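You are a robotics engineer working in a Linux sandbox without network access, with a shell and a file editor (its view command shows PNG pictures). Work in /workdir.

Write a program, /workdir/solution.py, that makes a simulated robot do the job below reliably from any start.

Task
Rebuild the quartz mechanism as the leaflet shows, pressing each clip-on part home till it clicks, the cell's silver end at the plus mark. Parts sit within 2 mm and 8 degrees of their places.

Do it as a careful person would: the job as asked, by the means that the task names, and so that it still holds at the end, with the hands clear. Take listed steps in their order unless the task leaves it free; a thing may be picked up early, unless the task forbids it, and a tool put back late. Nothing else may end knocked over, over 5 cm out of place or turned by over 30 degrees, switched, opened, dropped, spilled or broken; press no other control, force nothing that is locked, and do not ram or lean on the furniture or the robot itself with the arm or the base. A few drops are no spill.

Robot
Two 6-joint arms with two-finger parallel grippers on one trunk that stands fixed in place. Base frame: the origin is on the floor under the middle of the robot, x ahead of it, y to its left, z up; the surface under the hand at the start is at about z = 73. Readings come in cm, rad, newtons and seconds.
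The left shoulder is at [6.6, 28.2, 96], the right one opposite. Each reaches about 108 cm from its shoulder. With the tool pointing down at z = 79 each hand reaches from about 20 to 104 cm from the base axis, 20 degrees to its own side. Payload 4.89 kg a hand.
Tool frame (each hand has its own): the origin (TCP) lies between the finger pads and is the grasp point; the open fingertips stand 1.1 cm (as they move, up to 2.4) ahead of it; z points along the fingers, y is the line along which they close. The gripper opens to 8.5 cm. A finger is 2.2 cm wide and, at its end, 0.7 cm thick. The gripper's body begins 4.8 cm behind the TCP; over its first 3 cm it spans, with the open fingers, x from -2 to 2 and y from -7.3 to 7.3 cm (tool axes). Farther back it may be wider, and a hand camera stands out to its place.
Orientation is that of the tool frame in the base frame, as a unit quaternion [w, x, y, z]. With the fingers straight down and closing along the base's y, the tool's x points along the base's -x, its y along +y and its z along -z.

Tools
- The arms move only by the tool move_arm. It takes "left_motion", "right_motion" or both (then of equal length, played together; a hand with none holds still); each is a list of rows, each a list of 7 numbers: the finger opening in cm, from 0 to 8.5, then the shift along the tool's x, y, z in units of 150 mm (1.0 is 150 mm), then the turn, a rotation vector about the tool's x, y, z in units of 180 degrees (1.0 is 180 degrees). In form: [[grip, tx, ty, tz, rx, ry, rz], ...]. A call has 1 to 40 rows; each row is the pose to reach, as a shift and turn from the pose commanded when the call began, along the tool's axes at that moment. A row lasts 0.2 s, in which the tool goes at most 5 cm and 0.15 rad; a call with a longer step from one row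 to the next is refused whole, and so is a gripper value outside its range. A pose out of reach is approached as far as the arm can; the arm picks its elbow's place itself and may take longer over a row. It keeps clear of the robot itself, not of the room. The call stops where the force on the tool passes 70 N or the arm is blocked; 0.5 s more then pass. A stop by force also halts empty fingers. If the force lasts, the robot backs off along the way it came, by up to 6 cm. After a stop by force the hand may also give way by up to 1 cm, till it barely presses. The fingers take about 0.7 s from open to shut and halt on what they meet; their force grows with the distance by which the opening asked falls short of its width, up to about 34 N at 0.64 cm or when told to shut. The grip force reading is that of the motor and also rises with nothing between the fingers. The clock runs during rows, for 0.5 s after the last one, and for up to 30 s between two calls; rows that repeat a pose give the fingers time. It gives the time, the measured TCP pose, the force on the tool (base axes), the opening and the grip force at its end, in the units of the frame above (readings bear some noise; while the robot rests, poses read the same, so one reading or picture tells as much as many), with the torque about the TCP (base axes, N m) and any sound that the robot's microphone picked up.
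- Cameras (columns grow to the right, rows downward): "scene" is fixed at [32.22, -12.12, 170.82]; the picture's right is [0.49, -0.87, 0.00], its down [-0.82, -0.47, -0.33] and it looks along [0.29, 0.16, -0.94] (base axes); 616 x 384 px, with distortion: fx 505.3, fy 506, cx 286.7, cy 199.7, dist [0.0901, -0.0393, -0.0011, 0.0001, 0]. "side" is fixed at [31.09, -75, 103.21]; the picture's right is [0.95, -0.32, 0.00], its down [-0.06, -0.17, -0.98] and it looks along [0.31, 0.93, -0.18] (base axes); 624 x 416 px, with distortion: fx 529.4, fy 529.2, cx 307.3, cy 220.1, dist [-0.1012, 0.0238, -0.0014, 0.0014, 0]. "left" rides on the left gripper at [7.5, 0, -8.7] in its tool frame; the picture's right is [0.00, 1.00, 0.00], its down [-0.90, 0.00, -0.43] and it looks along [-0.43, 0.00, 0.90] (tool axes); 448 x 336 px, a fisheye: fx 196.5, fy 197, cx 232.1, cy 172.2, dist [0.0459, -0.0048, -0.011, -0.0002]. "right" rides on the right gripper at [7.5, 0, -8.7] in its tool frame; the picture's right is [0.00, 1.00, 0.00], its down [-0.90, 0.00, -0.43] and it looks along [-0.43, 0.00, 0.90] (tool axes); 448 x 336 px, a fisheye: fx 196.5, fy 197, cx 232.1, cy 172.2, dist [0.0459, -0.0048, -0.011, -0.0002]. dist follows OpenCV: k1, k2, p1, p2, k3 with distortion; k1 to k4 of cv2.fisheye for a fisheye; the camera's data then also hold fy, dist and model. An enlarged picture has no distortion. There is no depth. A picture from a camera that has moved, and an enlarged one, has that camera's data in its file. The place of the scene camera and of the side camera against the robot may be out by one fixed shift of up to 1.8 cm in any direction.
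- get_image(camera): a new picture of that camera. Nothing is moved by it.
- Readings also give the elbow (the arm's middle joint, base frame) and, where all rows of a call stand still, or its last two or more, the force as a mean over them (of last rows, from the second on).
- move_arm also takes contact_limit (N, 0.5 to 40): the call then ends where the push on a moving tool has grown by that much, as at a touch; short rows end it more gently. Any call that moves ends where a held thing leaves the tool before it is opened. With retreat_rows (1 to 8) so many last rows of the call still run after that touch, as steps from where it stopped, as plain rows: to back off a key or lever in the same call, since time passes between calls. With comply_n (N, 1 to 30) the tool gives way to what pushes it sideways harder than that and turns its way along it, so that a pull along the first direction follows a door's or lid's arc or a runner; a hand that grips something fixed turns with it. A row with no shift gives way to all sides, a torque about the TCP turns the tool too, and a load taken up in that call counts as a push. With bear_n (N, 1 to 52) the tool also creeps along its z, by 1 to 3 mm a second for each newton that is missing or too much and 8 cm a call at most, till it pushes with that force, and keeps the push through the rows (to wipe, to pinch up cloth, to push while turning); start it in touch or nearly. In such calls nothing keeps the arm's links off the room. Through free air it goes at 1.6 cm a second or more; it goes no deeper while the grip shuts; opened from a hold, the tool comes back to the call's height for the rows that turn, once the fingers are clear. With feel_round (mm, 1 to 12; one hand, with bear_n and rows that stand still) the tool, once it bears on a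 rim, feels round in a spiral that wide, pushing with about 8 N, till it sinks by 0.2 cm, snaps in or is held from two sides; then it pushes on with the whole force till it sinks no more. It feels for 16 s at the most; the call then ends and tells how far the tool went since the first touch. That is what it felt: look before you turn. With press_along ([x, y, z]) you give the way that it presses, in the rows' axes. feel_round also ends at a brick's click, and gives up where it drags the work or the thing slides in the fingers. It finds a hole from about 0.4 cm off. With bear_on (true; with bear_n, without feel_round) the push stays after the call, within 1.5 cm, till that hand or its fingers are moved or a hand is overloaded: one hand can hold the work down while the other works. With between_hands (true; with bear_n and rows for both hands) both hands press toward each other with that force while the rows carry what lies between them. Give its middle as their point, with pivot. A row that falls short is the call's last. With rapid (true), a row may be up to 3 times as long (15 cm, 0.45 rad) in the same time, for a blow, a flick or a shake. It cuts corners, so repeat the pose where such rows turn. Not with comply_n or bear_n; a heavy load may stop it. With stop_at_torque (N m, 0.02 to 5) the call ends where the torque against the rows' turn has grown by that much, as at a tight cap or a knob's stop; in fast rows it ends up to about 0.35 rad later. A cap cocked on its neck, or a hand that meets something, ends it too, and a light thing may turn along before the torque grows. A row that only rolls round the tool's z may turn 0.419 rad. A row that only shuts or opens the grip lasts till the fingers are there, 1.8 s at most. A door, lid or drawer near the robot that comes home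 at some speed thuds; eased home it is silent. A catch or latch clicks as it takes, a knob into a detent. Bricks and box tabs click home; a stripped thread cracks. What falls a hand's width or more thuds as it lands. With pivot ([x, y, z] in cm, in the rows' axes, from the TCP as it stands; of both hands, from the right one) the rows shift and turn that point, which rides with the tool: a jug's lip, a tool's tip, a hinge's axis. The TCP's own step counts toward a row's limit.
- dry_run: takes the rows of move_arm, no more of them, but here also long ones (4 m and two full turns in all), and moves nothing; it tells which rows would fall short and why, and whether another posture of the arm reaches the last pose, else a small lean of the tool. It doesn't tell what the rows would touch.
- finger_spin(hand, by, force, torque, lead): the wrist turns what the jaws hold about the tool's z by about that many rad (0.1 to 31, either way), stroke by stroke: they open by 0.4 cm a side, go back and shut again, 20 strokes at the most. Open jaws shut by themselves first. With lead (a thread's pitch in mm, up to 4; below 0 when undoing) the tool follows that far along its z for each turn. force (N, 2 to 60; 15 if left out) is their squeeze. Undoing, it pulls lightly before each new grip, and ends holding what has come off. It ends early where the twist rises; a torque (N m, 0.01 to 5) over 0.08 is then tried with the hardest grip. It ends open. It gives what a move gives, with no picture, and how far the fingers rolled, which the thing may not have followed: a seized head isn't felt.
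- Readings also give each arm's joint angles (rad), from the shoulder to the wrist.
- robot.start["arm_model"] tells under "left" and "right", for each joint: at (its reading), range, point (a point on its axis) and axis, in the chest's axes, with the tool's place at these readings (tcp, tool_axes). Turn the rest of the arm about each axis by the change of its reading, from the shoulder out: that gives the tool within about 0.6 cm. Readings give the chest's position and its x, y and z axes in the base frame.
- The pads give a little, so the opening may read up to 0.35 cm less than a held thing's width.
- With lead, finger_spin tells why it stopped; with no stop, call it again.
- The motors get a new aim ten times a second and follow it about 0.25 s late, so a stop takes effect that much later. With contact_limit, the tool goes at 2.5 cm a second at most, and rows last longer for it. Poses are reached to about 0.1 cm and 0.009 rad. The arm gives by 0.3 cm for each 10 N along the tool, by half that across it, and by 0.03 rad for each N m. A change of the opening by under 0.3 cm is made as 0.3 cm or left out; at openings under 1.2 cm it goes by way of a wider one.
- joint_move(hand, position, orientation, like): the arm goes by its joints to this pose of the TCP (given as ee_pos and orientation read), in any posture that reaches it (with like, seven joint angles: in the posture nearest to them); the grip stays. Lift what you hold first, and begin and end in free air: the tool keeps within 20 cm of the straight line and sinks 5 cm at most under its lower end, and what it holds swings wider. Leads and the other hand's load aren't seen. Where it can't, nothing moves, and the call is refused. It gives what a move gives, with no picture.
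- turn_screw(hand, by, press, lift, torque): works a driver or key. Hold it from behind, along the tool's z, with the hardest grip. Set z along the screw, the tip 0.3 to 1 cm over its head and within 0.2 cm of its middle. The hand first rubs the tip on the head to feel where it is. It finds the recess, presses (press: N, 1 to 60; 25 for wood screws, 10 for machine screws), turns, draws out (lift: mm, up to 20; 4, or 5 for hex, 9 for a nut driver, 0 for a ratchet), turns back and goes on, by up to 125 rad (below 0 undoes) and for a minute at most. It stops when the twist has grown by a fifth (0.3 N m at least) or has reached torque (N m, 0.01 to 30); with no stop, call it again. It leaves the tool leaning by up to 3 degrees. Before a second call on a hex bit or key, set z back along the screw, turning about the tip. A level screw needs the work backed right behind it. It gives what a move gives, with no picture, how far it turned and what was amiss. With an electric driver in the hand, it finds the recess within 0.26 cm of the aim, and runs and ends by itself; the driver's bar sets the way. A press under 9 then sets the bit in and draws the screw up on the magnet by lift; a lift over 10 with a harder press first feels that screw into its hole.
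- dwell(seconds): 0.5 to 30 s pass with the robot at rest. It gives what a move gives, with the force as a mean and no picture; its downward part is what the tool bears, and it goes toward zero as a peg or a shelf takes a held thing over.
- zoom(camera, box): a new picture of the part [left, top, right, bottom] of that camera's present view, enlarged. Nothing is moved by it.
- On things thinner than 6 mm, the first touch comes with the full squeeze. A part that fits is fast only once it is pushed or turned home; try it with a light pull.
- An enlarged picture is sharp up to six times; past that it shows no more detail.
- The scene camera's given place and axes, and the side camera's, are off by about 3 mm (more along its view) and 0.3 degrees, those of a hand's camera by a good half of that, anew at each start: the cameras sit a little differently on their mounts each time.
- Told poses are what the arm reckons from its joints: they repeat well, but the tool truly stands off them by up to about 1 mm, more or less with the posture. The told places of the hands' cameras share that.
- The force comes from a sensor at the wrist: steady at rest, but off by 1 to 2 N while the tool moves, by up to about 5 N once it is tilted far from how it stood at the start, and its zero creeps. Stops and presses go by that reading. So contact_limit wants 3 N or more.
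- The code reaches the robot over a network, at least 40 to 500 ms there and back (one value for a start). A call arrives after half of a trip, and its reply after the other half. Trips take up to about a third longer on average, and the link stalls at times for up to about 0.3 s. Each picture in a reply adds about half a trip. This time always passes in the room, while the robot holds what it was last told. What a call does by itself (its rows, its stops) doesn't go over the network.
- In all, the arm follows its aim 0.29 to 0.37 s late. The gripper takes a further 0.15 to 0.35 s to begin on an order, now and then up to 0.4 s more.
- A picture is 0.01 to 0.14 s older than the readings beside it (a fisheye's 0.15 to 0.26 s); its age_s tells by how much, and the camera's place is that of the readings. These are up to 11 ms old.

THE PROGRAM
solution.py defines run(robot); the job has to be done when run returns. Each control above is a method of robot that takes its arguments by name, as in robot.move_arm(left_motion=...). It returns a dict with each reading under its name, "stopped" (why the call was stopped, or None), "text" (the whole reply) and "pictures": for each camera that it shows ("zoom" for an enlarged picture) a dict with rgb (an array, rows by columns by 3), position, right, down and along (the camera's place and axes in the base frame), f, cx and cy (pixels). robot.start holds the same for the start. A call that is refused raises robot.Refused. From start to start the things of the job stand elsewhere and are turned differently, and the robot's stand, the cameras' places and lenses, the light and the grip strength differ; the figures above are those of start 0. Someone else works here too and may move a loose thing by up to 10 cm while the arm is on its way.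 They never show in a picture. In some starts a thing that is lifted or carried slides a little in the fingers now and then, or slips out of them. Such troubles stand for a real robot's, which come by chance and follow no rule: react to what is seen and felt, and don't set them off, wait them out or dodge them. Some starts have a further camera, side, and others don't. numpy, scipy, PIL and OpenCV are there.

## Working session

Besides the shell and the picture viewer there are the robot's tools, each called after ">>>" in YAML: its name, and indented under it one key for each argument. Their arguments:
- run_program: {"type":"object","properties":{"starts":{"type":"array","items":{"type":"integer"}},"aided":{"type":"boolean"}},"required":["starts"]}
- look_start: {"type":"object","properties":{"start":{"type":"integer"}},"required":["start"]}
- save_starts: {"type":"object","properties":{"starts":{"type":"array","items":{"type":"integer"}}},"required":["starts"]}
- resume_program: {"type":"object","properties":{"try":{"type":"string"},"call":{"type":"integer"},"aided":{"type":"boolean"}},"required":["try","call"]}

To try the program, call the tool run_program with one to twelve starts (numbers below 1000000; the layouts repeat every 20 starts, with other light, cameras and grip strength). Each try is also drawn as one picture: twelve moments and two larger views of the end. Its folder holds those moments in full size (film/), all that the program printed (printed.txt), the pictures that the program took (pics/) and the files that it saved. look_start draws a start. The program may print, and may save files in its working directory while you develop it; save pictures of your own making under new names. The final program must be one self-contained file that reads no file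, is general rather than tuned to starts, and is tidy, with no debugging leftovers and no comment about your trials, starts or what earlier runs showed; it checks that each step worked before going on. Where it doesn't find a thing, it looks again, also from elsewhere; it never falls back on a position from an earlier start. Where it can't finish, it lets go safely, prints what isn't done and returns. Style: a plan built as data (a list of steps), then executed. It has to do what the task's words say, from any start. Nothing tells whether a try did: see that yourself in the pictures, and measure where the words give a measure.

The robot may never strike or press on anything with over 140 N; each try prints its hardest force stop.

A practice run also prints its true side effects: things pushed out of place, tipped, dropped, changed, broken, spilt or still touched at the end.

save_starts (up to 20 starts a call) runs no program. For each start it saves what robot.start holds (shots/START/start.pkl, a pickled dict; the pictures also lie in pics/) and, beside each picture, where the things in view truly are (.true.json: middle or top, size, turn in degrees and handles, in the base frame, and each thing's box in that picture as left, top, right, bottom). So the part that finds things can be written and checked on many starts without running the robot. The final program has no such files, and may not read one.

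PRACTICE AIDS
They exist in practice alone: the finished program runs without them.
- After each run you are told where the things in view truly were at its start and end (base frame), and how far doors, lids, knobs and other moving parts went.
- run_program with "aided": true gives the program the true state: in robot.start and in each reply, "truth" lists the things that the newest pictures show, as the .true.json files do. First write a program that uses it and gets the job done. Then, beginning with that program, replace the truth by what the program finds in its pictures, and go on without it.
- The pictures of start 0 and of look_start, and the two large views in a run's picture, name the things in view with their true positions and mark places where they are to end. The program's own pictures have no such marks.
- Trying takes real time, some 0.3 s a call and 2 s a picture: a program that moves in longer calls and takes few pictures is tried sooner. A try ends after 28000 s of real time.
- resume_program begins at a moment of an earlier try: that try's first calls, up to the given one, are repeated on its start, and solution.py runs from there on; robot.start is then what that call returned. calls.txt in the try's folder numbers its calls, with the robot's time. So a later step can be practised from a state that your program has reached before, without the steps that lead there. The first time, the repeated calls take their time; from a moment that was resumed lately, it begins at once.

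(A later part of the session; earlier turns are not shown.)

```bash
cd /workdir && cat src/head.py src/a_geometry.py src/b_models.py
```

```text
"""Rebuilds the quartz mechanism, part by part, in the order of its leaflet.

The hand cameras find the parts by colour, then measure them by fitting edge models: where each
lies, how it sits in the fingers and where its seat is. The last millimetres go by feel.
"""

import re
from collections import Counter, namedtuple

import cv2
import numpy as np
from numpy.linalg import inv, norm
from scipy.spatial.transform import Rotation
# ---------------------------------------------------------------- geometry

def pose(x=0.0, y=0.0, z=0.0, yaw=0.0):
    """A 4 x 4 pose: a turn about z, then a shift."""
    c, s = np.cos(yaw), np.sin(yaw)
    return np.array([[c, -s, 0, x], [s, c, 0, y], [0, 0, 1, z], [0, 0, 0, 1.0]])


def twist(shift=(0, 0, 0), turn=(0, 0, 0)):
    """A pose from a shift and a rotation vector."""
    T = np.eye(4)
    T[:3, :3] = Rotation.from_rotvec(turn).as_matrix()
    T[:3, 3] = shift
    return T


def untwist(T):
    """The shift and the rotation vector of a pose, as six numbers."""
    return np.concatenate([T[:3, 3], Rotation.from_matrix(T[:3, :3]).as_rotvec()])


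def carry(T, points):
    return np.asarray(points, float) @ T[:3, :3].T + T[:3, 3]


def about(point, turn):
    """A turn about a point."""
    return twist(point, turn) @ twist(-np.asarray(point, float))


def above(T, height):
    return pose(z=max(height - T[2, 3], 0)) @ T


def yaw_of(T):
    return np.arctan2(T[1, 0], T[0, 0])


def tilt_of(T):
    return np.arccos(np.clip(T[2, 2], -1, 1))


def wrap(angle, period=2 * np.pi):
    return (angle + period / 2) % period - period / 2


def unit(v):
    return v / (np.linalg.norm(v, axis=-1, keepdims=True) + 1e-12)


def cross2(a, b):
    return a[..., 0] * b[..., 1] - a[..., 1] * b[..., 0]


def line_edge(a, b, step):
    """Points and tangents along a straight edge, its ends left out."""
    a, b = np.asarray(a, float), np.asarray(b, float)
    n = max(1, int(np.linalg.norm(b - a) / step + 0.3))
    along = (np.arange(n)[:, None] + 0.7) / (n + 0.4)
    return np.hstack([a + along * (b - a), np.tile(unit(b - a), (n, 1))])


def ring_edge(x, y, r, z, step):
    """Points and tangents round a level circle."""
    a = np.linspace(0, 2 * np.pi, max(8, int(2 * np.pi * r / step + 0.3)), endpoint=False)
    c, s = np.cos(a), np.sin(a)
    return np.column_stack([x + r * c, y + r * s, z + 0 * a, -s, c, 0 * a])


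def within_layer(points, eye, z0, z1):
    """The ends, in plan, of each line of sight's stretch between two heights."""
    way = eye - points
    rise = np.where(np.abs(way[:, 2]) < 1e-9, 1e-9, way[:, 2])
    t = np.sort([(z0 - points[:, 2]) / rise, (z1 - points[:, 2]) / rise], axis=0).clip(0, 1)
    a, b = (points[:, :2] + k[:, None] * way[:, :2] for k in t)
    return a, b, t[1] > t[0]


SKIN = 0.012


class Prism:
    """An upright prism. Its outline runs anticlockwise; holes are (x, y, r)."""

    def __init__(self, outline, z0, z1, holes=(), foot=True):
        self.outline, self.z0, self.z1 = np.array(outline, float), z0, z1
        self.holes, self.foot = holes, foot
        self.sides = np.roll(self.outline, -1, axis=0) - self.outline
        inward = unit(self.sides)[:, ::-1] * [-1, 1]
        self.core = self.outline + SKIN * (inward + np.roll(inward, 1, axis=0))

    def edges(self, eye, step):
        found = [ring_edge(x, y, r, self.z1, step) for x, y, r in self.holes]
        for a, side in zip(self.outline, self.sides):
            for z in (self.z0, self.z1) if self.foot and self.z1 > self.z0 else (self.z1,):
                found.append(line_edge([*a, z], [*(a + side), z], step))
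            if self.z1 - self.z0 > 0.35:
                found.append(line_edge([*a, self.z0], [*a, self.z1], step))
        return np.vstack(found)

    def crest(self, step):
        return np.vstack([np.linspace([*a, self.z1], [*(a + side), self.z1], 2 + int(norm(side) / step))
                          for a, side in zip(self.outline, self.sides)])

    def covers(self, plan):
        """Which of these points in plan lie inside the outline."""
        p, q = self.core, np.roll(self.core, -1, axis=0)
        x, y = plan[:, :1], plan[:, 1:2]
        at = p[:, 0] + (y - p[:, 1]) * (q[:, 0] - p[:, 0]) / (q[:, 1] - p[:, 1] + 1e-12)
        return (((p[:, 1] > y) != (q[:, 1] > y)) & (x < at)).sum(axis=1) % 2 == 1

    def hides(self, points, eye):
        if self.z1 <= self.z0:
            return np.zeros(len(points), bool)
        a, b, met = within_layer(points, eye, self.z0 + SKIN, self.z1 - SKIN)
        met &= (np.maximum(a, b) > self.core.min(axis=0)).all(axis=1)
        met &= (np.minimum(a, b) < self.core.max(axis=0)).all(axis=1)
        a, b = a[met, None], b[met, None]
        p, q = self.core, np.roll(self.core, -1, axis=0)
        crossed = ((cross2(b - a, p - a) * cross2(b - a, q - a) < 0)
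                   & (cross2(q - p, a - p) * cross2(q - p, b - p) < 0))
        met[met] = crossed.any(axis=1) | self.covers(a[:, 0])
        return met


def box(x0, x1, y0, y1, z0, z1, **more):
    return Prism([(x0, y0), (x1, y0), (x1, y1), (x0, y1)], z0, z1, **more)


class Post:
    """An upright cylinder, or a cone if its top has another radius; rims: which are seen."""

    def __init__(self, x, y, r, z0, z1, top=None, bore=None, rims=(0, 1)):
        self.at, self.r, self.z0, self.z1 = np.array([x, y], float), r, z0, z1
        self.top, self.bore, self.rims = top or r, bore, rims

    def edges(self, eye, step):
        ends = [(self.r, self.z0), (self.top, self.z1)]
        found = [ring_edge(*self.at, *ends[k], step) for k in self.rims]
        if self.bore:
            found.append(ring_edge(*self.at, self.bore, self.z1, step))
        way = eye[:2] - self.at
        r_at_eye = self.r + (self.top - self.r) * (eye[2] - self.z0) / (self.z1 - self.z0)
        if np.hypot(*way) > 1.2 * abs(r_at_eye):
            for sign in (-1, 1):
                a = np.arctan2(way[1], way[0]) + sign * np.arccos(r_at_eye / np.hypot(*way))
                out = np.array([np.cos(a), np.sin(a)])
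                found.append(line_edge(*([*(self.at + r * out), z] for r, z in ends), step))
        return np.vstack(found or [np.zeros((0, 6))])

    def crest(self, step):
        return np.vstack([ring_edge(*self.at, self.r + (self.top - self.r) * share,
                                    self.z0 + (self.z1 - self.z0) * share, step)[:, :3]
                          for share in np.linspace(0, 1, 2 + int((self.z1 - self.z0) / 0.5))])

    def hides(self, points, eye):
        a, b, met = within_layer(points, eye, self.z0 + SKIN, self.z1 - SKIN)
        t = (((self.at - a) * (b - a)).sum(axis=1) / (((b - a) ** 2).sum(axis=1) + 1e-12)).clip(0, 1)
        gap = np.linalg.norm(a + t[:, None] * (b - a) - self.at, axis=1)
        return met & (gap < min(self.r, self.top) - SKIN)


class Turned:
    """A solid in a pose of its own."""

    def __init__(self, solid, T):
        self.solid, self.T = solid, T

    def edges(self, eye, step):
        found = self.solid.edges(carry(inv(self.T), eye), step)
        return np.hstack([carry(self.T, found[:, :3]), found[:, 3:] @ self.T[:3, :3].T])

    def crest(self, step):
        return carry(self.T, self.solid.crest(step))

    def hides(self, points, eye):
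        return self.solid.hides(carry(inv(self.T), points), carry(inv(self.T), eye))


class Lines:
    """Straight edges that hide nothing."""

    def __init__(self, ends):
        self.ends = ends

    def edges(self, eye, step):
        return np.vstack([line_edge(a, b, step) for a, b in self.ends])

    def hides(self, points, eye):
        return np.zeros(len(points), bool)


def hidden(points, eye, things):
    """Which points the things, given as (solids, pose), hide from the eye."""
    out = np.zeros(len(points), bool)
    for solids, T in things:
        back = inv(T)
        local, local_eye = carry(back, points), carry(back, eye)
        for solid in solids:
            out |= solid.hides(local, local_eye)
    return out
# ---------------------------------------------------------------- shapes, in cm
# The housing's frame: x to the plus mark, y to the cell, z up from its floor.

def peg(x, y, r, z0, z1, tip=0.05):
    return [Post(x, y, r, z0, z1 - 0.21, rims=(0,)), Post(x, y, r, z1 - 0.21, z1, top=tip, rims=(1,))]


def socket(x0, x1, y0, y1, wall_x, wall_y, z0=0.0, z1=0.485):
    return [box(x0 - wall_x, x1 + wall_x, y0 - wall_y, y1 + wall_y, z0, z1), box(x0, x1, y0, y1, z1, z1)]


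ARBORS = {"rotor": (-2.7, -2.5, 0.0), "white gear": (-1.7, -1.309, 0.294),
          "yellow gear": (-0.269, -2.309, 0.514), "blue gear": (0.992, -1.248, 0.735),
          "red gear": (2.302, -2.558, 0.956), "green gear": (2.9, -0.337, 0.956)}
PILLARS = [(-2.0, -4.0), (4.0, -4.0), (-0.3, -0.1)]
FLOOR_HEIGHT = 1.47
RIM = 0.39


def housing_shape():
    arm, bar = 0.357, 0.07
    plus = np.array([(arm, -bar), (arm, bar), (bar, bar)])
    plus = np.vstack([plus @ pose(yaw=k * np.pi / 2)[:2, :2].T for k in range(4)])
    shape = [box(-5.04, 5.04, -4.752, 4.836, RIM, RIM), box(-4.813, 4.813, -4.525, 4.609, RIM, RIM),
             box(-4.813, 4.813, 0.95, 1.106, 0, 0.4), box(-1.39, 1.39, 4.836, 5.867, 0, 0),
             Prism(plus + (3.897, 3.428), 0, 0), box(-4.242, -3.58, 3.469, 3.787, 0, 0)]
    shape += socket(-2.653, 1.253, 0.534, 0.789, 0.19, 0.166)
    for name, (x, y, z) in ARBORS.items():
        shape += peg(x, y, 0.122, z, 3.4 if name == "green gear" else 1.8, 0.04)
        shape += [Post(x, y, 0.28, 0, z)] if z else []
    for x, y in PILLARS:
        shape += [Post(x, y, 0.3, 0, 1.935)] + peg(x, y, 0.147, 1.935, 2.365)
    shape += peg(-3.9, -3.0, 0.149, 0, 0.814) + peg(-3.9, 0.05, 0.149, 0, 0.814)
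    for side in (-1, 1):
        shape += peg(side * 4.63, -4.33, 0.197, 0, 1.1, 0.08) + peg(side * 4.63, 0.73, 0.197, 0, 1.1, 0.08)
        shape += peg(side * 0.8, 5.397, 0.175, 0, 0.604)
        shape += socket(*sorted((side * 2.583, side * 2.801)), 2.709, 3.993, 0.185, 0.202)
        clip = sorted((side * 1.514, side * 1.888))
        shape += [box(*clip, 2.314, 2.576, 0, 1.245), box(*clip, 4.126, 4.389, 0, 1.245),
                  box(*clip, 2.576, 4.126, 0, 0.49)]
    return shape


def gear_shape(teeth, tip, height):
    angles = (np.arange(teeth)[:, None] + [-0.44, -0.17, 0.17, 0.44]) * 2 * np.pi / teeth
    outline = np.dstack([np.cos(angles), np.sin(angles)]) * (tip - np.array([[0.11], [0], [0], [0.11]]))
    return [Prism(outline.reshape(-1, 2), 0, 0.135, foot=False),
            Post(0, 0, 0.28, 0.4 if height > 1 else 0.15, height, bore=0.14, rims=(1,))]


BRIDGE = [(-2.4, -4.4), (-1.6, -4.4), (-0.8, -3), (2, -3.3), (3.6, -4.4), (4.4, -4.4), (4.4, -3.6),
          (0.2, 0.3), (-0.8, 0.3), (-2.2, -0.9), (-3.2, -2.2), (-3.2, -2.9)]
BRIDGE_MIDDLE = np.array([0.0, -2.05])


def bridge_shape():
    holes = [(*(at - BRIDGE_MIDDLE), 0.2) for at in np.array(PILLARS)]
    bumps = [Post(*(at[:2] - BRIDGE_MIDDLE), 0.24, 0.266, 0.296, rims=(1,))
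             for at in np.array(list(ARBORS.values())[:5])]
    return [Prism(BRIDGE - BRIDGE_MIDDLE, 0, 0.266, holes)] + bumps


HOUSING = housing_shape()
SHAPES = {
    "stator plate": [Prism([(-0.476, -1.906), (1.939, -1.906), (1.939, -0.148), (0.482, -0.148),
                            (0.482, 1.94), (-0.476, 1.94)], 0, 0.145,
                           [(0, -1.525, 0.211), (0, 1.525, 0.211), (1.2, -1.025, 0.554)])],
    "rotor": [Post(0, 0, 0.453, 0, 0.184), Post(0, 0, 0.38, 0.184, 0.5, rims=()),
              Post(0, 0, 0.28, 0.5, 1.85, bore=0.14, rims=(1,))],
    "copper coil": [box(-0.486, 0.486, -1.917, 1.917, 0, 0.148, holes=[(0, -1.525, 0.2), (0, 1.525, 0.2)]),
                    box(-0.5, 0.5, 1.047, 1.138, 0.148, 1.248), box(-0.5, 0.5, -1.138, -1.047, 0.148, 1.248)],
    "circuit card": [box(-1.9, 1.9, -0.083, 0.083, 0, 1.85)],
    "white gear": gear_shape(40, 1.26, 1.57),
    "yellow gear": gear_shape(46, 1.465, 1.36),
    "blue gear": gear_shape(43, 1.36, 1.14),
    "red gear": gear_shape(49, 1.56, 0.91),
    "green gear": gear_shape(26, 0.86, 0.92),
    "bridge plate": bridge_shape(),
    "silver contact": [box(-0.064, 0.064, -0.6, 0.6, 0, 1.8)],
    "gold contact": [box(-0.064, 0.064, -0.6, 0.6, 0, 1.8)],
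    "smoky cover": [box(-5.03, 5.03, -2.925, 2.925, 0, 2.05, holes=[(2.89, 1.46, 0.3)])],
    "hanger plate": [Prism([(-1.5, -0.5), (1.5, -0.5), (1.5, 1.4), (0.7, 2.5), (-0.7, 2.5), (-1.5, 1.4)],
                           0, 0.135, [(-0.8, 0, 0.224), (0.8, 0, 0.224), (0, 1.5, 0.425)])],
    "setting wheel": [Post(0, 0, 0.75, 0, 1.03), Post(0, 0, 0.75, 1.03, 1.13, top=0.65, rims=(1,))],
    "red cell": [Turned(post, twist((0, 0, 0.72), (0, np.pi / 2, 0))) for post in (
        Post(0, 0, 0.72, -2.42, 1.364), Post(0, 0, 0.72, 1.364, 2.42, rims=(1,)), Post(0, 0, 0.266, 2.42, 2.525))],
}
COVER_HOLE = [Post(2.89, 1.46, 0.3, 2.0, 2.05, rims=(1,))]

# The boards hold these parts ready, on pegs or leaning in slots. Their frames lie on the table.
BOARDS = {
    "parts board": {"stator plate": (1.54, 5.47, 1.86), "copper coil": (-7.86, -0.94, 1.86),
                    "bridge plate": (-6.05, 5.01, 1.86), "hanger plate": (7.34, 4.15, 1.86),
                    "circuit card": (-2.71, -0.97, 1.0), "gold contact": (2.92, -1.0, 1.0),
                    "silver contact": (7.16, -1.0, 1.0)},
    "gear board": {"blue gear": (-5.5, 2.84, 1.86), "red gear": (5.5, 2.84, 1.86),
                   "green gear": (0.0, -2.75, 1.86)},
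}
SLOTS = {"circuit card": socket(-1.99, 1.99, -0.15, 0.15, 0.39, 0.38, 0, 0.65),
         "gold contact": socket(-0.135, 0.135, -0.665, 0.665, 0.395, 0.4, 0, 0.65),
         "silver contact": socket(-0.135, 0.135, -0.665, 0.665, 0.395, 0.4, 0, 0.65)}
JIG = [box(-7.2, 7.2, -5.35, 5.35, -FLOOR_HEIGHT, -0.9), box(-5.6, 5.6, -5.35, 5.35, -FLOOR_HEIGHT, 0)]
SHAPES.update({
    "housing": HOUSING + JIG,
    "leaflet": [box(-21, 21, 0.58 * z, 0.58 * z + 1, z - 1, z) for z in np.arange(1, 28, 1.5)],
    "parts board": [box(-9.9, 9.9, -8.53, 8.53, 0, 1)]
    + [Post(x, y, 0.2, 1, 2.2) for x in (-6.35, -2.75) for y in (-5.0, -6.9)]
    + [box(x - 1, x + 1, y - 1, y + 1, 1, 2.6) for x, y, _ in BOARDS["parts board"].values()],
    "gear board": [box(-8.1, 8.1, -5.48, 5.48, 0, 1)]
    + [Post(x, y, 0.28, 1, 2.7) for x in (-5.5, 0, 5.5) for y in (2.84, -2.75)],
})

# The hand's frame is the tool's, turned upright: z up, x toward the camera.
UPRIGHT = np.diag([1.0, -1, -1, 1])
PAD_HALF, PAD_THICK, PAD_LONG = 1.1, 0.662, 3.705


def tip_depth(gap):
    """How far below the hand's origin the fingers end; they swing on links."""
    return np.sqrt(5.715 ** 2 - (gap / 2 - 0.575) ** 2) - 3.236


def finger_shape(gap):
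    z, shape = -tip_depth(gap), []
    for side in (-1, 1):
        pad, back, link = (sorted(side * (gap / 2 + np.array(span)))
                           for span in ((-0.03, 0.72), (0.7, 1.35), (0.4, 2.2)))
        shape += [box(-PAD_HALF, PAD_HALF, *pad, z, z + PAD_LONG), box(-0.8, 0.8, *back, z + 0.6, z + PAD_LONG),
                  box(-1.4, 1.4, *link, z + PAD_LONG, z + 8)]
    return shape


def pad_lines(gap, side):
    """The edges of one pad that its hand's camera sees."""
    x, tip = PAD_HALF, -tip_depth(gap)
    low, end, top = tip + 0.65, tip + 0.315, tip + PAD_LONG
    face, seam, back = side * (gap / 2 + np.array([0, 0.158, PAD_THICK]))
    return [Lines([((x, face, top), (x, back, top)), ((x, seam, low), (x, seam, top)),
                   ((x, back, low), (x, back, top)), ((-x, face, top), (-x, seam, top)),
                   ((x, face, top), (-x, face, top)), ((-x, face, low + 0.4), (-x, face, top)),
                   ((x, face, end), (x, back, end))])]


def cloud(shape, T, step=0.12):
    """Points along the upper edges of a shape."""
    return carry(T, np.vstack([solid.crest(step) for solid in shape]))


def clearance(points, hand, shut, opened):
    """The room that points leave to a hand that comes from above and moves its fingers."""
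    x, y, z = carry(inv(hand), points).T
    y, tip, room = np.abs(y), -tip_depth(shut), np.inf
    for back, front, near, far, low in (
            (-PAD_HALF, PAD_HALF, shut / 2, opened / 2 + 0.72, tip),
            (-0.8, 0.8, shut / 2, opened / 2 + 1.35, tip + 0.6),
            (-1.6, 1.6, -1, opened / 2 + 2.4, tip + 3.2), (-2, 2, -1, 7.3, 4), (-4, 4, -1, 4.5, 7.5),
            (-6.5, 11, -1, 2, 7), (-6.5, 6.5, -1, 6.5, 18)):
        beyond = np.array([back - x, x - front, near - y, y - far, low - z])
        room = np.minimum(room, norm(beyond.clip(0), axis=0) + beyond.max(axis=0).clip(None, 0))
    return np.min(room, initial=np.inf)


def radius_of(name):
    return norm(cloud(SHAPES[name], np.eye(4))[:, :2], axis=1).max()
```

```bash
cd /workdir && cat src/c_fitting.py src/d_hand.py src/e_parts.py
```

```text
# ---------------------------------------------------------------- fitting shapes to pictures

Fit = namedtuple("Fit", "pose support")
BINS = 8


class View:
    """A picture without distortion, and where its camera stood."""

    def __init__(self, picture, camera, shades=()):
        self.rgb, self.camera, self.shades = picture["rgb"], camera, list(shades)
        self.finger_row, self.maps = np.inf, {}
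        self.f, self.centre = picture["f"], np.array([picture["cx"], picture["cy"]])
        self.eye, self.size = camera[:3, 3], np.array(self.rgb.shape[1::-1])
        self.smooth = cv2.GaussianBlur(self.rgb.astype(np.float32), (0, 0), 0.7)

    def project(self, points):
        seen = carry(inv(self.camera), points)
        return self.f * seen[..., :2] / seen[..., 2:] + self.centre

    def on_level(self, pixels, z):
        """Where the lines of sight through these pixels meet a level plane."""
        flat = (np.asarray(pixels, float) - self.centre) / self.f
        way = np.concatenate([flat, np.ones_like(flat[..., :1])], axis=-1) @ self.camera[:3, :3].T
        return self.eye + way * (z - self.eye[2]) / way[..., 2:]

    def inside(self, pixels, margin=0):
        return ((pixels > margin) & (pixels < self.size - 1 - margin)).all(axis=-1)

    def sample(self, pixels):
        return cv2.remap(self.smooth, pixels.astype(np.float32), None, cv2.INTER_CUBIC,
                         borderMode=cv2.BORDER_REPLICATE)

    def outline(self, shape, T, shades=(), spacing=5.0):
        """The shape's edges that this view sees, as points and tangents in the shape's frame."""
        step = spacing * norm(self.eye - T[:3, 3]) / self.f
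        edges = np.vstack([solid.edges(carry(inv(T), self.eye), step) for solid in shape])
        edges = edges[self.inside(self.project(carry(T, edges[:, :3])), 6)]
        return edges[~hidden(carry(T, edges[:, :3]), self.eye, [(shape, T), *shades, *self.shades])]

    def trace(self, edges, T):
        """Pixels and normals of edges in the picture."""
        pixels = self.project(carry(T, edges[:, :3]))
        ahead = self.project(carry(T, edges[:, :3] + 1e-3 * edges[:, 3:]))
        return pixels, unit(ahead - pixels)[:, ::-1] * [1, -1]

    def edge_offsets(self, pixels, normals, reach):
        """How far along each normal the picture has an edge, and how clear that is (0 to 1)."""
        steps = np.arange(-reach - 1, reach + 1.01, 0.5)
        across = pixels[:, None] + steps[None, :, None] * normals[:, None]
        along = normals[:, None, ::-1] * [-1, 1]
        profile = sum(self.sample(across + k * along) for k in (-1.5, 0, 1.5)) / 3
        slope, steps = norm(profile[:, 2:] - profile[:, :-2], axis=2), steps[2:-2]
        left, middle, right = slope[:, :-2], slope[:, 1:-1], slope[:, 2:]
        peaks = middle * (middle >= left) * (middle > right) * np.exp(-(steps / reach) ** 2)
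        best = np.arange(len(peaks)), peaks.argmax(axis=1)
        a, b, c = left[best], middle[best], right[best]
        clear = np.clip((b / (profile.mean(axis=(1, 2)) + 20) - 0.03) / 0.12, 0, 1) * (peaks[best] > 0)
        return np.where(clear > 0, steps[best[1]] + 0.25 * (a - c) / (a - 2 * b + c - 1e-6), 0), clear

    def edge_maps(self, slack):
        """For each direction, how clearly an edge runs so within slack pixels of each pixel."""
        dx, dy = (cv2.Sobel(self.smooth, -1, *order) / 8 for order in ((1, 0), (0, 1)))
        light = cv2.blur(self.smooth.mean(axis=2), (9, 9)) + 20
        angles = np.arange(BINS) * np.pi / BINS
        slopes = np.array([norm(np.cos(a) * dx + np.sin(a) * dy, axis=2) / light for a in angles])
        whole = slopes.max(axis=0) + 1e-6
        maps = (slopes / whole) ** 8 * whole ** 2 / (whole ** 2 + 0.05 ** 2)
        disc = cv2.getStructuringElement(cv2.MORPH_ELLIPSE, (2 * slack + 1,) * 2)
        maps = [cv2.GaussianBlur(cv2.dilate(m.astype(np.float32), disc), (0, 0), 1.0) for m in maps]
        return [m - cv2.blur(m, (41, 41)) / 2 for m in maps]


def search(shape, poses, view, radius, shades=(), slack=1):
    """Each pose, shifted on its level by up to radius to where it matches best; the best first."""
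    span = int(np.ceil(radius * view.f / norm(view.eye - poses[0][:3, 3])))
    if slack not in view.maps:
        view.maps[slack] = view.edge_maps(slack)
    maps = [np.pad(m, span) for m in view.maps[slack]]
    found = []
    for T in poses:
        edges = view.outline(shape, T, shades)
        if len(edges) < 8:
            found.append(Fit(T, -1.0))
            continue
        pixels, normals = view.trace(edges[::1 + len(edges) // 250], T)
        bins = np.round(np.arctan2(normals[:, 1], normals[:, 0]) * BINS / np.pi).astype(int) % BINS
        score = sum(maps[k][v:v + 2 * span + 1, u:u + 2 * span + 1]
                    for k, (u, v) in zip(bins, np.round(pixels).astype(int))) / len(bins)
        shift = np.array(np.unravel_index(score.argmax(), score.shape))[::-1] - span
        middle = carry(T, edges[:, :3].mean(axis=0))
        moved = view.on_level(view.project(middle) + shift, middle[2]) - middle
        found.append(Fit(twist(moved) @ T, float(score.max())))
    return sorted(found, key=lambda match: -match.support)


def best_of(fits):
    return max(fits, key=lambda match: match.support)


def fit(shape, T, views, play, shades=(), reaches=(6, 4, 3, 2.5, 2, 2), prior=None, frame=None):
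    """The pose at which the shape's edges lie on the pictures'.

    It may leave the prior pose by about play (three shifts, three turns), reckoned in the given
    frame. The support is the share of the edges that the pictures bear out.
    """
    prior = T if prior is None else prior
    frame = prior if frame is None else frame
    local = inv(frame) @ prior
    state, stiffness = untwist(inv(frame) @ T @ inv(local)), np.maximum(play, 1e-5) ** -2.0
    for count, reach in enumerate(reaches):
        if count % 3 == 0:
            outlines = [(view, view.outline(shape, T, shades)) for view in views]
            outlines = [(view, edges) for view, edges in outlines if len(edges)]
        if not outlines:
            return Fit(T, 0.0)
        slopes, offsets, clear = [], [], []
        for view, edges in outlines:
            pixels, normals = view.trace(edges, T)
            seen = carry(inv(view.camera) @ T, edges[:, :3])
            pull = np.column_stack([normals, -(normals * seen[:, :2]).sum(axis=1) / seen[:, 2]])
            pull = view.f / seen[:, 2:] * pull @ view.camera[:3, :3].T @ frame[:3, :3]
            lever = carry(inv(frame) @ T, edges[:, :3]) - state[:3]
            slopes.append(np.hstack([pull, np.cross(lever, pull)]))
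            for kept, more in zip((offsets, clear), view.edge_offsets(pixels, normals, reach)):
                kept.append(more)
        slopes, offsets, clear = np.vstack(slopes), np.concatenate(offsets), np.concatenate(clear)
        change = np.zeros(6)
        for _ in range(4):
            weights = clear / (1 + ((offsets - slopes @ change) / (0.3 * reach)) ** 2) ** 2 / 4
            change = np.linalg.solve(slopes.T @ (slopes * weights[:, None]) + np.diag(stiffness),
                                     slopes.T @ (weights * offsets) - stiffness * state)
        state = state + change
        T = frame @ twist(state[:3], state[3:]) @ local
    borne_out = np.minimum(3 * clear, 1) * (np.abs(offsets - slopes @ change) < 0.9)
    return Fit(T, float(borne_out.mean()))
# ---------------------------------------------------------------- one arm and its camera

class Trouble(Exception):
    """A step that did not work out."""


def camera_pose(picture):
    axes = np.column_stack([picture["right"], picture["down"], picture["along"]])
    return twist(picture["position"], Rotation.from_matrix(axes).as_rotvec())


class Hand:
    """Poses are those of the upright hand frame: `at` as measured, `aim` as commanded."""

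    def __init__(self, robot, side):
        self.robot, self.side, self.sign = robot, side, 1 if side == "left" else -1
        self.grip, self.idle, self.clicked = 8.5, np.zeros(3), False
        self.read(robot.start)
        self.aim = self.at
        self.lens = robot.start["pictures"][side]
        self.mount = inv(self.at) @ camera_pose(self.lens)
        self.pivot = np.array(robot.start["arm_model"][side]["point"][0][:2])

    def read(self, reply):
        w, x, y, z = reply[self.side + "_orientation"]
        self.at = twist(reply[self.side + "_ee_pos"], Rotation.from_quat([x, y, z, w]).as_rotvec()) @ UPRIGHT
        self.gap = max(reply[self.side + "_finger_gap"], 0.0)
        self.force = np.array(reply.get(self.side + "_mean force", reply[self.side + "_contact_force"])) - self.idle

    def send(self, poses, **options):
        """One call through these poses. Tells whether it was stopped."""
        steps = [untwist(UPRIGHT @ inv(self.aim) @ T @ UPRIGHT) for T in poses]
        rows = [[float(v) for v in (self.grip, *step[:3] / 15, *step[3:] / np.pi)] for step in steps]
        reply = self.robot.move_arm(**{self.side + "_motion": rows}, **options)
        self.read(reply)
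        self.clicked |= bool(re.search(r"^heard.*(snap|click)", reply["text"].lower(), re.MULTILINE))
        self.aim = self.at if reply["stopped"] else poses[-1]
        return bool(reply["stopped"])

    def twist_of(self, T):
        """The wrist's turn at a pose, from the middle of its range."""
        way = T[:2, 3] - self.pivot
        pan = np.arctan2(way[1], way[0]) + self.sign * np.arcsin(min(13.8 / norm(way), 1))
        return wrap(yaw_of(T) - pan - np.pi)

    def line(self, start, end, step=4.5):
        """Poses along a straight line; the wrist turns through the middle of its range."""
        turn = wrap(yaw_of(end) - yaw_of(start))
        if abs(turn) > 0.3 or norm(end[:3, 3] - start[:3, 3]) > 6:
            turn += 2 * np.pi * np.round((self.twist_of(end) - self.twist_of(start) - turn) / (2 * np.pi))
        shift = end[:3, 3] - start[:3, 3]
        lean = untwist(inv(start) @ pose(yaw=-turn) @ end)[3:]
        count = int(np.ceil(max(norm(shift) / step, (abs(turn) + norm(lean)) / 0.145, 1)))
        poses = []
        for share in np.arange(1, count + 1) / count:
            T = pose(yaw=share * turn) @ start @ twist(turn=share * lean)
            T[:3, 3] = start[:3, 3] + share * shift
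            poses.append(T)
        return poses

    def go(self, *stations, grip=None, step=4.5, rest=0):
        """Through free air by way of these poses. At a rest the readings are taken as the truth."""
        self.grip = self.grip if grip is None else grip
        poses = [self.aim]
        for T in stations:
            poses += self.line(poses[-1], T, step) if not np.allclose(T, poses[-1]) else []
        poses = (poses[1:] or poses) + poses[-1:] * rest
        while poses:
            turned = [norm(untwist(inv(self.aim) @ T)[3:]) > 2.8 for T in poses[:40]] + [True]
            batch, poses = poses[:turned.index(True)], poses[turned.index(True):]
            if self.send(batch) or norm(self.at[:3, 3] - batch[-1][:3, 3]) > 0.8:
                self.aim = self.at
                raise Trouble(f"the {self.side} arm was stopped on its way")
        if rest:
            miss = untwist(inv(self.aim) @ self.at)
            trust = 1.0 if norm(miss[:3]) > 0.17 else 0.5
            self.aim = self.aim @ twist(trust * miss[:3], trust * miss[3:])
            self.idle, self.force = self.idle + self.force, np.zeros(3)

    def settle(self, T, within=0.08, **options):
        """To a pose in free air, once more if the arm comes to rest too far from it."""
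        for _ in range(3):
            self.go(T, rest=2, **options)
            if norm(self.at[:3, 3] - T[:3, 3]) <= within:
                return

    def lower(self, T, limit=4.0):
        """Slowly to a pose, or till it touches. Tells whether it did."""
        return self.send(self.line(self.aim, T, 0.45), contact_limit=limit)

    def rise(self, height, rest=0):
        """Straight up, slowly at first."""
        slowly = self.line(self.aim, pose(z=0.6) @ self.aim, 0.3)
        self.go(*slowly, pose(z=height) @ self.aim, step=2.0, rest=rest)

    def press(self, force):
        """Down in small steps till a click, or till the push reaches this force. Then it eases off."""
        start = self.at[2, 3]
        for _ in range(int(force / 5) + 3):
            if self.clicked or self.force[2] > force or self.at[2, 3] < start - 0.6:
                break
            if self.send([twist((*(0.012 * self.force[:2]), -0.25)) @ self.aim] * 3):
                break
        self.send(self.line(self.aim, twist(self.at[:3, 3] - self.aim[:3, 3] + (0, 0, 0.02)) @ self.aim) * 2)

    def fingers(self, grip):
        self.grip = grip
        self.send([self.aim] * 2)

    def let_go(self):
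        """Opens just enough to leave a thing where it is."""
        held = self.gap
        for more in (0.4, 0.7, 1.2):
            self.fingers(min(max(held + more, 0.25 + more), 8.5))
            if self.gap > held + 0.15:
                return
        raise Trouble(f"the {self.side} hand did not open")

    def holds(self, width):
        return self.grip == 0 and max(width - 0.36, 0.06) < self.gap < width + 0.16

    def pixels(self, points):
        """Where points in the base frame lie in the whole fisheye picture."""
        seen, k = carry(inv(self.at @ self.mount), points), self.lens["dist"]
        off = norm(seen[..., :2], axis=-1, keepdims=True) + 1e-9
        angle = np.arctan2(off, seen[..., 2:])
        bent = angle * np.polyval([*k[::-1], 1], angle ** 2)
        return seen[..., :2] / off * bent * (self.lens["f"], self.lens["fy"]) + (self.lens["cx"], self.lens["cy"])

    def look(self, point, radius):
        """An enlarged picture of what lies within radius of the point."""
        size = np.array(self.lens["rgb"].shape[1::-1])
        distance = norm(np.asarray(point) - (self.at @ self.mount)[:3, 3])
        half = np.clip(self.lens["f"] * np.arctan(radius / distance), 30, 110)
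        middle = np.clip(self.pixels(point), half, size - half)
        reply = self.robot.zoom(camera=self.side, box=[float(v) for v in (*middle - half, *middle + half)])
        view = View(reply["pictures"]["zoom"], self.at @ self.mount, [(finger_shape(self.gap), self.at)])
        view.finger_row = view.project(carry(self.at, (PAD_HALF + 0.1, 0, -0.1 - tip_depth(self.gap))))[1]
        return view

    def calibrate(self):
        """Finds the camera's true place on its mount from the pads it sees. Tells whether it did."""
        view = self.look(carry(self.at, (0, 0, -0.8)), 2.3)
        view.shades = []
        pads = [pad_lines(self.gap, side) for side in (-1, 1)]
        start = search(pads[0] + pads[1], [self.at], view, 0.8, slack=3)[0].pose
        start = fit(pads[0] + pads[1], start, [view], [0.5] * 3 + [0] * 3, reaches=(14, 10, 8, 6, 4, 3)).pose
        fits = [fit(pad, start, [view], [0.5] * 3 + [0] * 3, reaches=(4, 3, 2, 2)) for pad in pads]
        shifts = [(inv(self.at) @ found.pose)[:3, 3] for found in fits]
        if min(found.support for found in fits) < 0.45 or norm(shifts[0] - shifts[1]) > 0.2:
            return False
        self.mount = twist(-np.mean(shifts, axis=0)) @ self.mount
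        return True
# ---------------------------------------------------------------- how each part is held and seated

def tips(x, y, z, heading, pitch=0.0, roll=0.0):
    """A place for the point between the fingertips; heading is the camera's side, in degrees."""
    return pose(x, y, z, np.radians(heading)) @ twist(turn=np.radians([roll, pitch, 0]))


def hand_at(fingertips, gap):
    return fingertips @ pose(z=tip_depth(gap))


# seat: its place in the housing. grip: the fingertips in its own frame. width: between the pads.
# entry: how far over its seat it first meets its pins or slot. teeth: how many a round part has.
# push: where shut fingers can press it. clips: whether it clicks home. drop: how far over its seat
# it is let go. hang: how it turns between the pads. backed: the housing has to be held against it.
Part = namedtuple("Part", "seat grip width entry teeth push clips drop hang backed",
                  defaults=(None, None, False, 0.03, np.eye(4), False))


def gear(name, heading, teeth):
    x, y, z = ARBORS[name]
    entry = (3.4 if name == "green gear" else 1.8) - z
    return Part(pose(x, y, z), tips(0, 0, 1.4 - z, heading), 0.56, entry, teeth)


def contact(side):
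    return Part(pose(side * 2.692, 3.351), tips(0, 0.3, 1.36, -90), 0.128, 0.485, clips=True,
                push=tips(side * 0.33, 0, 1.8, -90), hang=about((0, 0, 1.55), (0, -side * 0.085, 0)))


PARTS = {
    "stator plate": Part(pose(-3.9, -1.475), tips(0, 0.7, 0.0, -90, -10), 0.96, 0.81, drop=0.52),
    "rotor": gear("rotor", -50, 0),
    "copper coil": Part(pose(-3.9, -1.475, 0.145), tips(0, 0.6, 0.72, -90), 1.0, 0.67),
    "circuit card": Part(pose(-0.7, 0.661), tips(1.95, 0, 1.4, 180), 0.166, 0.485, clips=True,
                         push=tips(0, 0.4, 1.85, 180)),
    "white gear": gear("white gear", -128, 40),
    "yellow gear": gear("yellow gear", -52, 46),
    "blue gear": gear("blue gear", -58, 43),
    "green gear": gear("green gear", -160, 26),
    "red gear": gear("red gear", -60, 49),
    "bridge plate": Part(pose(*BRIDGE_MIDDLE, 1.935), tips(0.6, -1.2, -0.25, -90), 7.6, 0.43, clips=True,
                         push=tips(0.4, -0.2, 0.296, -90)),
    "silver contact": contact(-1),
    "gold contact": contact(1),
    "smoky cover": Part(pose(0, -1.8, RIM), tips(0, 0, 1.1, 0), 5.88, 0.71, clips=True, push=tips(0, 0, 2.1, -90)),
    "hanger plate": Part(pose(0, 5.397), tips(0, 0.8, -0.4, -90), 3.0, 0.6, clips=True, backed=True,
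                         push=tips(0, 1.05, 0.135, -90)),
    "setting wheel": Part(pose(2.9, -0.337, 2.62), tips(0, 0, 0.4, -90), 1.5, 0.78, teeth=0, clips=True,
                          push=tips(0, 0, 1.13, -90)),
    "red cell": Part(pose(0, 3.351, 0.6), tips(0, 0, 0.4, 0), 1.44, 0.9, clips=True, push=tips(0, 0, 1.44, -90)),
}
LOOSE = ["red cell", "yellow gear", "white gear", "setting wheel", "rotor", "smoky cover"]


def phases(name, T):
    """The pose, turned through the ways in which a gear's teeth may stand."""
    teeth = PARTS[name].teeth
    return [T @ pose(yaw=2 * np.pi * k / 5 / teeth) for k in range(5)] if teeth else [T]
```

```bash
cd /workdir && cat src/f_finding.py src/g_seeing.py
```

```text
# ---------------------------------------------------------------- finding things on the table

TABLE = 73.0
CELLS, CORNER, PLAN_SIZE = 6.0, np.array([24.0, -42.0]), (456, 564)
LAYERS = (0.15, 1.1, 2.1)

# Brightness, redness and blueness, as logarithms relative to the table's wood.
TINTS = {"wood": (0, 0, 0), "smoke": (-0.35, 0.05, 0), "white": (0.4, -0.2, 0.28), "dark": (-0.65, -0.18, 0.26),
         "yellow": (0.2, -0.09, -0.34), "blue": (0.1, -0.43, 0.56), "green": (-0.1, -0.55, -0.06),
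         "red": (-0.1, 0.5, 0.25), "copper": (-0.45, 0.42, -0.38)}
TINT_SPREAD = np.array([0.13, 0.06, 0.06], np.float32)


def disc(r):
    return ring_edge(0, 0, r, 0, r / 3)[:, :2]


def oblong(x0, x1, y0, y1):
    return box(x0, x1, y0, y1, 0, 0).outline


# How things look from above: patches of tint, how high they lie over the thing's foot, and the
# turns to try, in degrees.
Mark = namedtuple("Mark", "patches height turns")
ANY_TURN, FACING = range(0, 360, 10), range(-130, -49, 2)
MARKS = {
    "housing": Mark([("dark", oblong(-5, 5, -4.75, 4.8)), ("white", oblong(-7.2, -5.3, -5.3, 5.3)),
                     ("white", oblong(5.3, 7.2, -5.3, 5.3))], 0, FACING),
    "leaflet": Mark([("white", oblong(-21, 21, 0, 0.8)), ("wood", oblong(-21, 21, -2, -0.3)),
                     ("wood", oblong(-24, -21.3, 0, 1)), ("wood", oblong(21.3, 24, 0, 1))], 0.15, FACING),
    "stator plate": Mark([("white", SHAPES["stator plate"][0].outline)], 0.15, ANY_TURN),
    "copper coil": Mark([("copper", oblong(-0.45, 0.45, -1.05, 1.05))], 0.6, ANY_TURN[:18]),
    "bridge plate": Mark([("dark", SHAPES["bridge plate"][0].outline)], 0.25, ANY_TURN),
    "hanger plate": Mark([("white", SHAPES["hanger plate"][0].outline)], 0.15, ANY_TURN),
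    "blue gear": Mark([("blue", disc(1.3))], 0.15, [0]),
    "red gear": Mark([("red", disc(1.5))], 0.15, [0]),
    "green gear": Mark([("green", disc(0.8))], 0.15, [0]),
    "red cell": Mark([("red", oblong(-2.42, 1.36, -0.7, 0.7)), ("white", oblong(1.4, 2.45, -0.6, 0.6))],
                     1.0, ANY_TURN),
    "yellow gear": Mark([("yellow", disc(1.4))], 0.15, [0]),
    "white gear": Mark([("white", disc(1.2))], 0.15, [0]),
    "setting wheel": Mark([("dark", disc(0.78))], 1.0, [0]),
    "rotor": Mark([("dark", disc(0.38))], 1.0, [0]),
    "smoky cover": Mark([("smoke", oblong(-5.03, 5.03, -2.94, 2.94))], 1.5, range(0, 180, 6)),
}


BENCH = oblong(-70, 35.5, -24.5, 50)  # its top, from the jig that is fixed on it


def board_mark(board, names):
    """A board looks like the parts that are still on it."""
    patches = [(tint, outline + at[:2]) for name, at in BOARDS[board].items() if name in names and name in MARKS
               for tint, outline in MARKS[name].patches]
    return Mark(patches, 2.1, FACING)


def tint_shares(view):
    """How much each pixel looks like each tint; None if the view shows too little of the table."""
    r, g, b = np.log(view.smooth + 4).transpose(2, 0, 1)
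    colour = np.dstack([(r + g + b) / 3, r - g, b - g])
    wood = (np.abs(colour[..., 1] - 0.24) < 0.15) & (np.abs(colour[..., 2] + 0.28) < 0.18)
    if wood.mean() < 0.1:
        return None
    wood &= colour[..., 0] > np.percentile(colour[wood, 0], 90) - 0.5
    colour -= np.median(colour[wood], axis=0)
    light, weight = (cv2.blur(np.float32(m), (201, 201)) for m in (colour[..., 0] * wood, wood))
    colour[..., 0] -= light / (weight + 0.05)
    misfit = (((colour[:, :, None] - np.float32(list(TINTS.values()))) / TINT_SPREAD) ** 2).sum(axis=3)
    shares = np.exp((misfit.min(axis=2, keepdims=True) - misfit) / 2)
    return shares / shares.sum(axis=2, keepdims=True)


def stencil(outlines, size, origin):
    """The share of each cell of a plan that these outlines cover."""
    image = np.zeros(size, np.uint8)
    for outline in outlines:
        corners = np.round((outline * CELLS + origin)[:, ::-1] * 16).astype(np.int32)
        cv2.fillPoly(image, [corners], 255, cv2.LINE_8, 4)
    return np.float32(image / 255)


class TablePlan:
    """The tints of the table as seen from above, at several heights; all views agree at the true one."""

    def __init__(self, views):
        cells = np.dstack(np.meshgrid(*map(np.arange, PLAN_SIZE), indexing="ij")) / CELLS + CORNER
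        seen = [(view, shares) for view in views if (shares := tint_shares(view)) is not None]
        self.layers = []
        for height in LAYERS:
            points = np.dstack([cells, np.full(PLAN_SIZE, TABLE + height)])
            total = np.zeros((*PLAN_SIZE, len(TINTS)), np.float32)
            for view, shares in seen:
                pixels = view.project(points)
                clear = view.inside(pixels) & (pixels[..., 1] < view.finger_row)
                column, row = np.round(pixels[clear]).astype(int).T
                total[clear] += view.f * shares[row, column]
            total /= total.sum(axis=2, keepdims=True) + 1e-6
            self.layers.append(dict(zip(TINTS, total.transpose(2, 0, 1).copy())))

    def find(self, mark):
        """The pose at which the mark fits best, with a score from 0 to 1."""
        half = int(max(norm(outline, axis=1).max() for _, outline in mark.patches) * CELLS) + 8
        tints = {tint for tint, _ in mark.patches}
        best = Fit(np.eye(4), 0.0)
        for turn in np.radians(mark.turns):
            masks = [stencil([outline @ pose(yaw=turn)[:2, :2].T], (2 * half + 1,) * 2, half)
                     for _, outline in mark.patches]
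            near, far = (cv2.dilate(sum(masks), cv2.getStructuringElement(cv2.MORPH_ELLIPSE, (k, k))) > 0
                         for k in (3, 11))
            around = np.float32(far & ~near)
            for height, layer in zip(LAYERS, self.layers):
                if height < mark.height - 0.5:
                    continue
                def mean(image, mask):
                    return cv2.filter2D(image, -1, mask / mask.sum(), borderType=cv2.BORDER_CONSTANT).clip(0, 1)
                score = np.mean([np.sqrt(mean(layer[tint], mask))
                                 for (tint, _), mask in zip(mark.patches, masks)], axis=0) ** 2
                if "wood" not in tints:
                    score *= mean(layer["wood"] + layer["smoke"] * ("smoke" not in tints), around)
                cell = np.unravel_index(score.argmax(), PLAN_SIZE)
                if score[cell] > best.support:
                    x, y = np.array(cell) / CELLS + CORNER
                    best = Fit(pose(x, y, TABLE + max(round(height - mark.height), 0), turn), float(score[cell]))
        return best

    def erase(self, outlines, T, outside=False):
        """Makes what has been accounted for look like bare wood."""
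        placed = [outline @ T[:2, :2].T + T[:2, 3] for outline in outlines]
        gone = cv2.dilate(stencil(placed, PLAN_SIZE, -CORNER * CELLS), np.ones((7, 7))) > 0
        for layer in self.layers:
            for tint, image in layer.items():
                image[gone != outside] = tint == "wood"
# ---------------------------------------------------------------- where everything is

SEEN = 0.4


class Scene:
    """The poses of the things, and the ways to measure them in pictures."""

    def __init__(self):
        self.where, self.placed = {}, []
        self.board_of = {name: board for board, names in BOARDS.items() for name in names}

    def seat(self, name):
        return self.where["housing"] @ PARTS[name].seat

    def middle(self, name):
        return carry(self.where[name], (0, 0, 0.6))

    def built(self):
        """What stands in the housing and may hide something."""
        return [(SHAPES[name], self.seat(name)) for name in self.placed if name != "smoky cover"]

    def obstacles(self, name):
        """Points on all that a hand could meet while it takes this part."""
        others = [other for other in self.where if other not in (name, "leaflet", self.board_of.get(name))]
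        return np.vstack([cloud(SHAPES[other], self.seat(other) if other in self.placed else self.where[other])
                          for other in others])

    def leaflet(self):
        return cloud(SHAPES["leaflet"], self.where["leaflet"], 0.8)

    def set_board(self, board, T):
        self.where[board] = T
        for name, home in self.board_of.items():
            if home == board:
                self.where[name] = T @ pose(*BOARDS[board][name])

    def read_plan(self, plan):
        """Finds all that is still to be fitted. Gives the names of what it does not find."""
        for name in ("housing", "leaflet"):
            if name not in self.where:
                found = plan.find(MARKS[name])
                if found.support < 0.35:
                    return [name]
                height = TABLE + FLOOR_HEIGHT * (name == "housing")
                self.where[name] = pose(*found.pose[:2, 3], height, yaw_of(found.pose))
        plan.erase([BENCH], self.where["housing"], outside=True)
        plan.erase([JIG[0].outline, oblong(-1.5, 1.5, 4, 7.9 if "hanger plate" in self.placed else 5.9)],
                   self.where["housing"])
        plan.erase([oblong(-21, 21, 0, 3)], self.where["leaflet"])
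        missing = []
        for board in BOARDS:
            names = [name for name, home in self.board_of.items() if home == board]
            mark = board_mark(board, names)
            if mark.patches:
                found = plan.find(mark)
                if found.support > 0.3:
                    self.set_board(board, found.pose)
                elif board not in self.where:
                    missing.append(board)
                    continue
            slots = [SLOTS[name][0].outline + BOARDS[board][name][:2] for name in names if name in SLOTS]
            plan.erase([outline for _, outline in mark.patches] + slots, self.where[board])
        for name in dict.fromkeys([*LOOSE, *PARTS]):
            if name not in self.placed and name not in self.board_of:
                found = plan.find(MARKS[name]) if name in MARKS else Fit(None, 0.0)
                if found.support < 0.25:
                    missing.append(name)
                    self.where.pop(name, None)
                else:
                    self.where[name] = found.pose
                    plan.erase([outline for _, outline in MARKS[name].patches], found.pose)
        return missing

    def rests(self, name):
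        """The ways in which a part may lie about where it was last seen."""
        T = self.where[name]
        if name in self.board_of or T[2, 3] > TABLE and self.inside("housing", T, 0, JIG[1]):
            return [T]
        T, edge, heights = pose(*T[:2, 3], TABLE, yaw_of(T)), 2.8 if name == "red cell" else 1.2, {0.0}
        for other in (*BOARDS, "smoky cover"):
            if other in self.where and other not in (name, *self.placed) and self.inside(other, T, edge):
                heights.add(self.where[other][2, 3] - TABLE + SHAPES[other][0].z1)
                heights -= {0.0} if self.inside(other, T, -edge) else set()
        rests = [pose(z=height) @ T for height in heights]
        if name == "red cell" and len(heights) > 1:
            rests += [T @ twist((0, 0, 0.55), (0, lean, 0)) for lean in (-0.22, 0.22)]
        return rests

    def inside(self, other, T, margin, block=None):
        half = (block or SHAPES[other][0]).outline.max(axis=0)
        return (np.abs(carry(inv(self.where[other]), T[:3, 3])[:2]) < half + margin).all()

    def measure(self, name, view):
        """Measures a part where it waits. Tells whether it is there."""
        shape, before = SHAPES[name], self.where[name]
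        if name in SLOTS:
            found = self.measure_in_slot(name, view)
        else:
            turns = [0] if PARTS[name].teeth is not None else np.radians([-8, -4, 0, 4, 8])
            starts = [P @ pose(yaw=turn) for T in self.rests(name) for P in phases(name, T) for turn in turns]
            play = [0.3, 0.3, 0.06, 0.002, 0.03 if name == "red cell" else 0.002, 0.1]
            found = best_of(fit(shape, start.pose, [view], play) for start in search(shape, starts, view, 1.0)[:3])
        if found.support < SEEN:
            return False
        T = found.pose
        if name == "smoky cover":
            T = max((T, T @ pose(yaw=np.pi)),
                    key=lambda P: fit(COVER_HOLE, P, [view], [0.02] * 2 + [0] * 4, reaches=(3, 2)).support)
        if name in self.board_of:
            board, turn = self.board_of[name], wrap(yaw_of(T) - yaw_of(before)) * (radius_of(name) > 1.8)
            self.set_board(board, pose(*T[:2, 3], 0, turn) @ pose(*-before[:2, 3]) @ self.where[board])
        self.where[name] = T
        return True

    def measure_in_slot(self, name, view):
        """A thin part leans in its slot. Gives the pose in which it would stand upright there."""
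        plate, axis = SHAPES[name][0], np.array([1, 0, 0] if name == "circuit card" else [0, 1, 0])
        starts = [self.where[name] @ pose(yaw=turn) for turn in np.radians([-4, 0, 4])]
        tried = []
        for lean in (-0.09, 0, 0.09):
            leaning = [Turned(plate, about((0, 0, 0.33), axis * lean))]
            start = search(SLOTS[name] + leaning, starts, view, 0.9)[0].pose
            tried.append((fit(SLOTS[name] + leaning, start, [view], [0.3, 0.3, 0.04, 0, 0, 0.05]), leaning))
        found, leaning = max(tried, key=lambda pair: pair[0].support)
        there = fit(leaning, found.pose, [view], [0.05, 0.05, 0, *(axis * 0.03)], [(SLOTS[name], found.pose)])
        return Fit(found.pose, min(found.support, there.support))

    def measure_held(self, name, hand, held, view):
        """The pose of a part in the hand's frame; it may have slid since it was last seen there."""
        shape, pads = SHAPES[name], hand.at @ pose(z=0.2 - tip_depth(hand.gap))
        roll, spin = 0.03 if "contact" in name else 0.003, 0.05 if PARTS[name].teeth else 0.01
        T = hand.at @ held
        start = search(shape, phases(name, T), view, 0.25)[0].pose if PARTS[name].teeth is not None else T
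        found = fit(shape, start, [view], [0.1, 0.05, 0.03, roll, 0.02, spin], frame=pads)
        slid = [P for down in (0, 0.25, 0.5) for pitch in np.radians([-12, -6, 0, 6, 12])
                for P in phases(name, pads @ twist((0, 0, -down), (0, pitch, 0)) @ inv(pads) @ T)]
        other = best_of(fit(shape, start.pose, [view], [0.3, 0.05, 0.3, roll, 0.15, spin], frame=pads)
                        for start in search(shape, slid, view, 0.6)[:2])
        found = other if other.support > found.support + 0.1 else found
        if found.support < SEEN - 0.1:
            raise Trouble(f"the {name} is not to be seen in the fingers")
        return inv(hand.at) @ found.pose

    def measure_housing(self, views, shades=()):
        """Measures the housing on its jig, looking farther if it is not where it was."""
        before, shades = self.where["housing"], [*self.built(), *shades]
        for radius, turns in ((0.35, [0]), (1.2, range(-8, 9, 2))):
            start = search(HOUSING, [before @ pose(yaw=np.radians(turn)) for turn in turns], views[0], radius, shades)
            found = fit(HOUSING, start[0].pose, views, [0.1, 0.1, 0.05, 0.002, 0.002, 0.01], shades,
                        reaches=(8, 6, 4, 3, 2, 2))
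            if found.support > SEEN:
                self.where["housing"] = pose(*found.pose[:2, 3], TABLE + FLOOR_HEIGHT, yaw_of(found.pose))
                return pose(*found.pose[:3, 3], yaw_of(found.pose))
        raise Trouble("the housing is not to be seen")

    def is_seated(self, name, view):
        shape, seat = SHAPES[name], self.seat(name)
        shades = [*self.built(), (HOUSING, self.where["housing"])]
        start = search(shape, phases(name, seat), view, 0.15, shades)[0].pose
        found = fit(shape, start, [view], [0.1, 0.1, 0.05, 0.01, 0.01, 0.05], shades)
        return found.support > SEEN - 0.1 and norm(found.pose[:3, 3] - seat[:3, 3]) < 0.3
```

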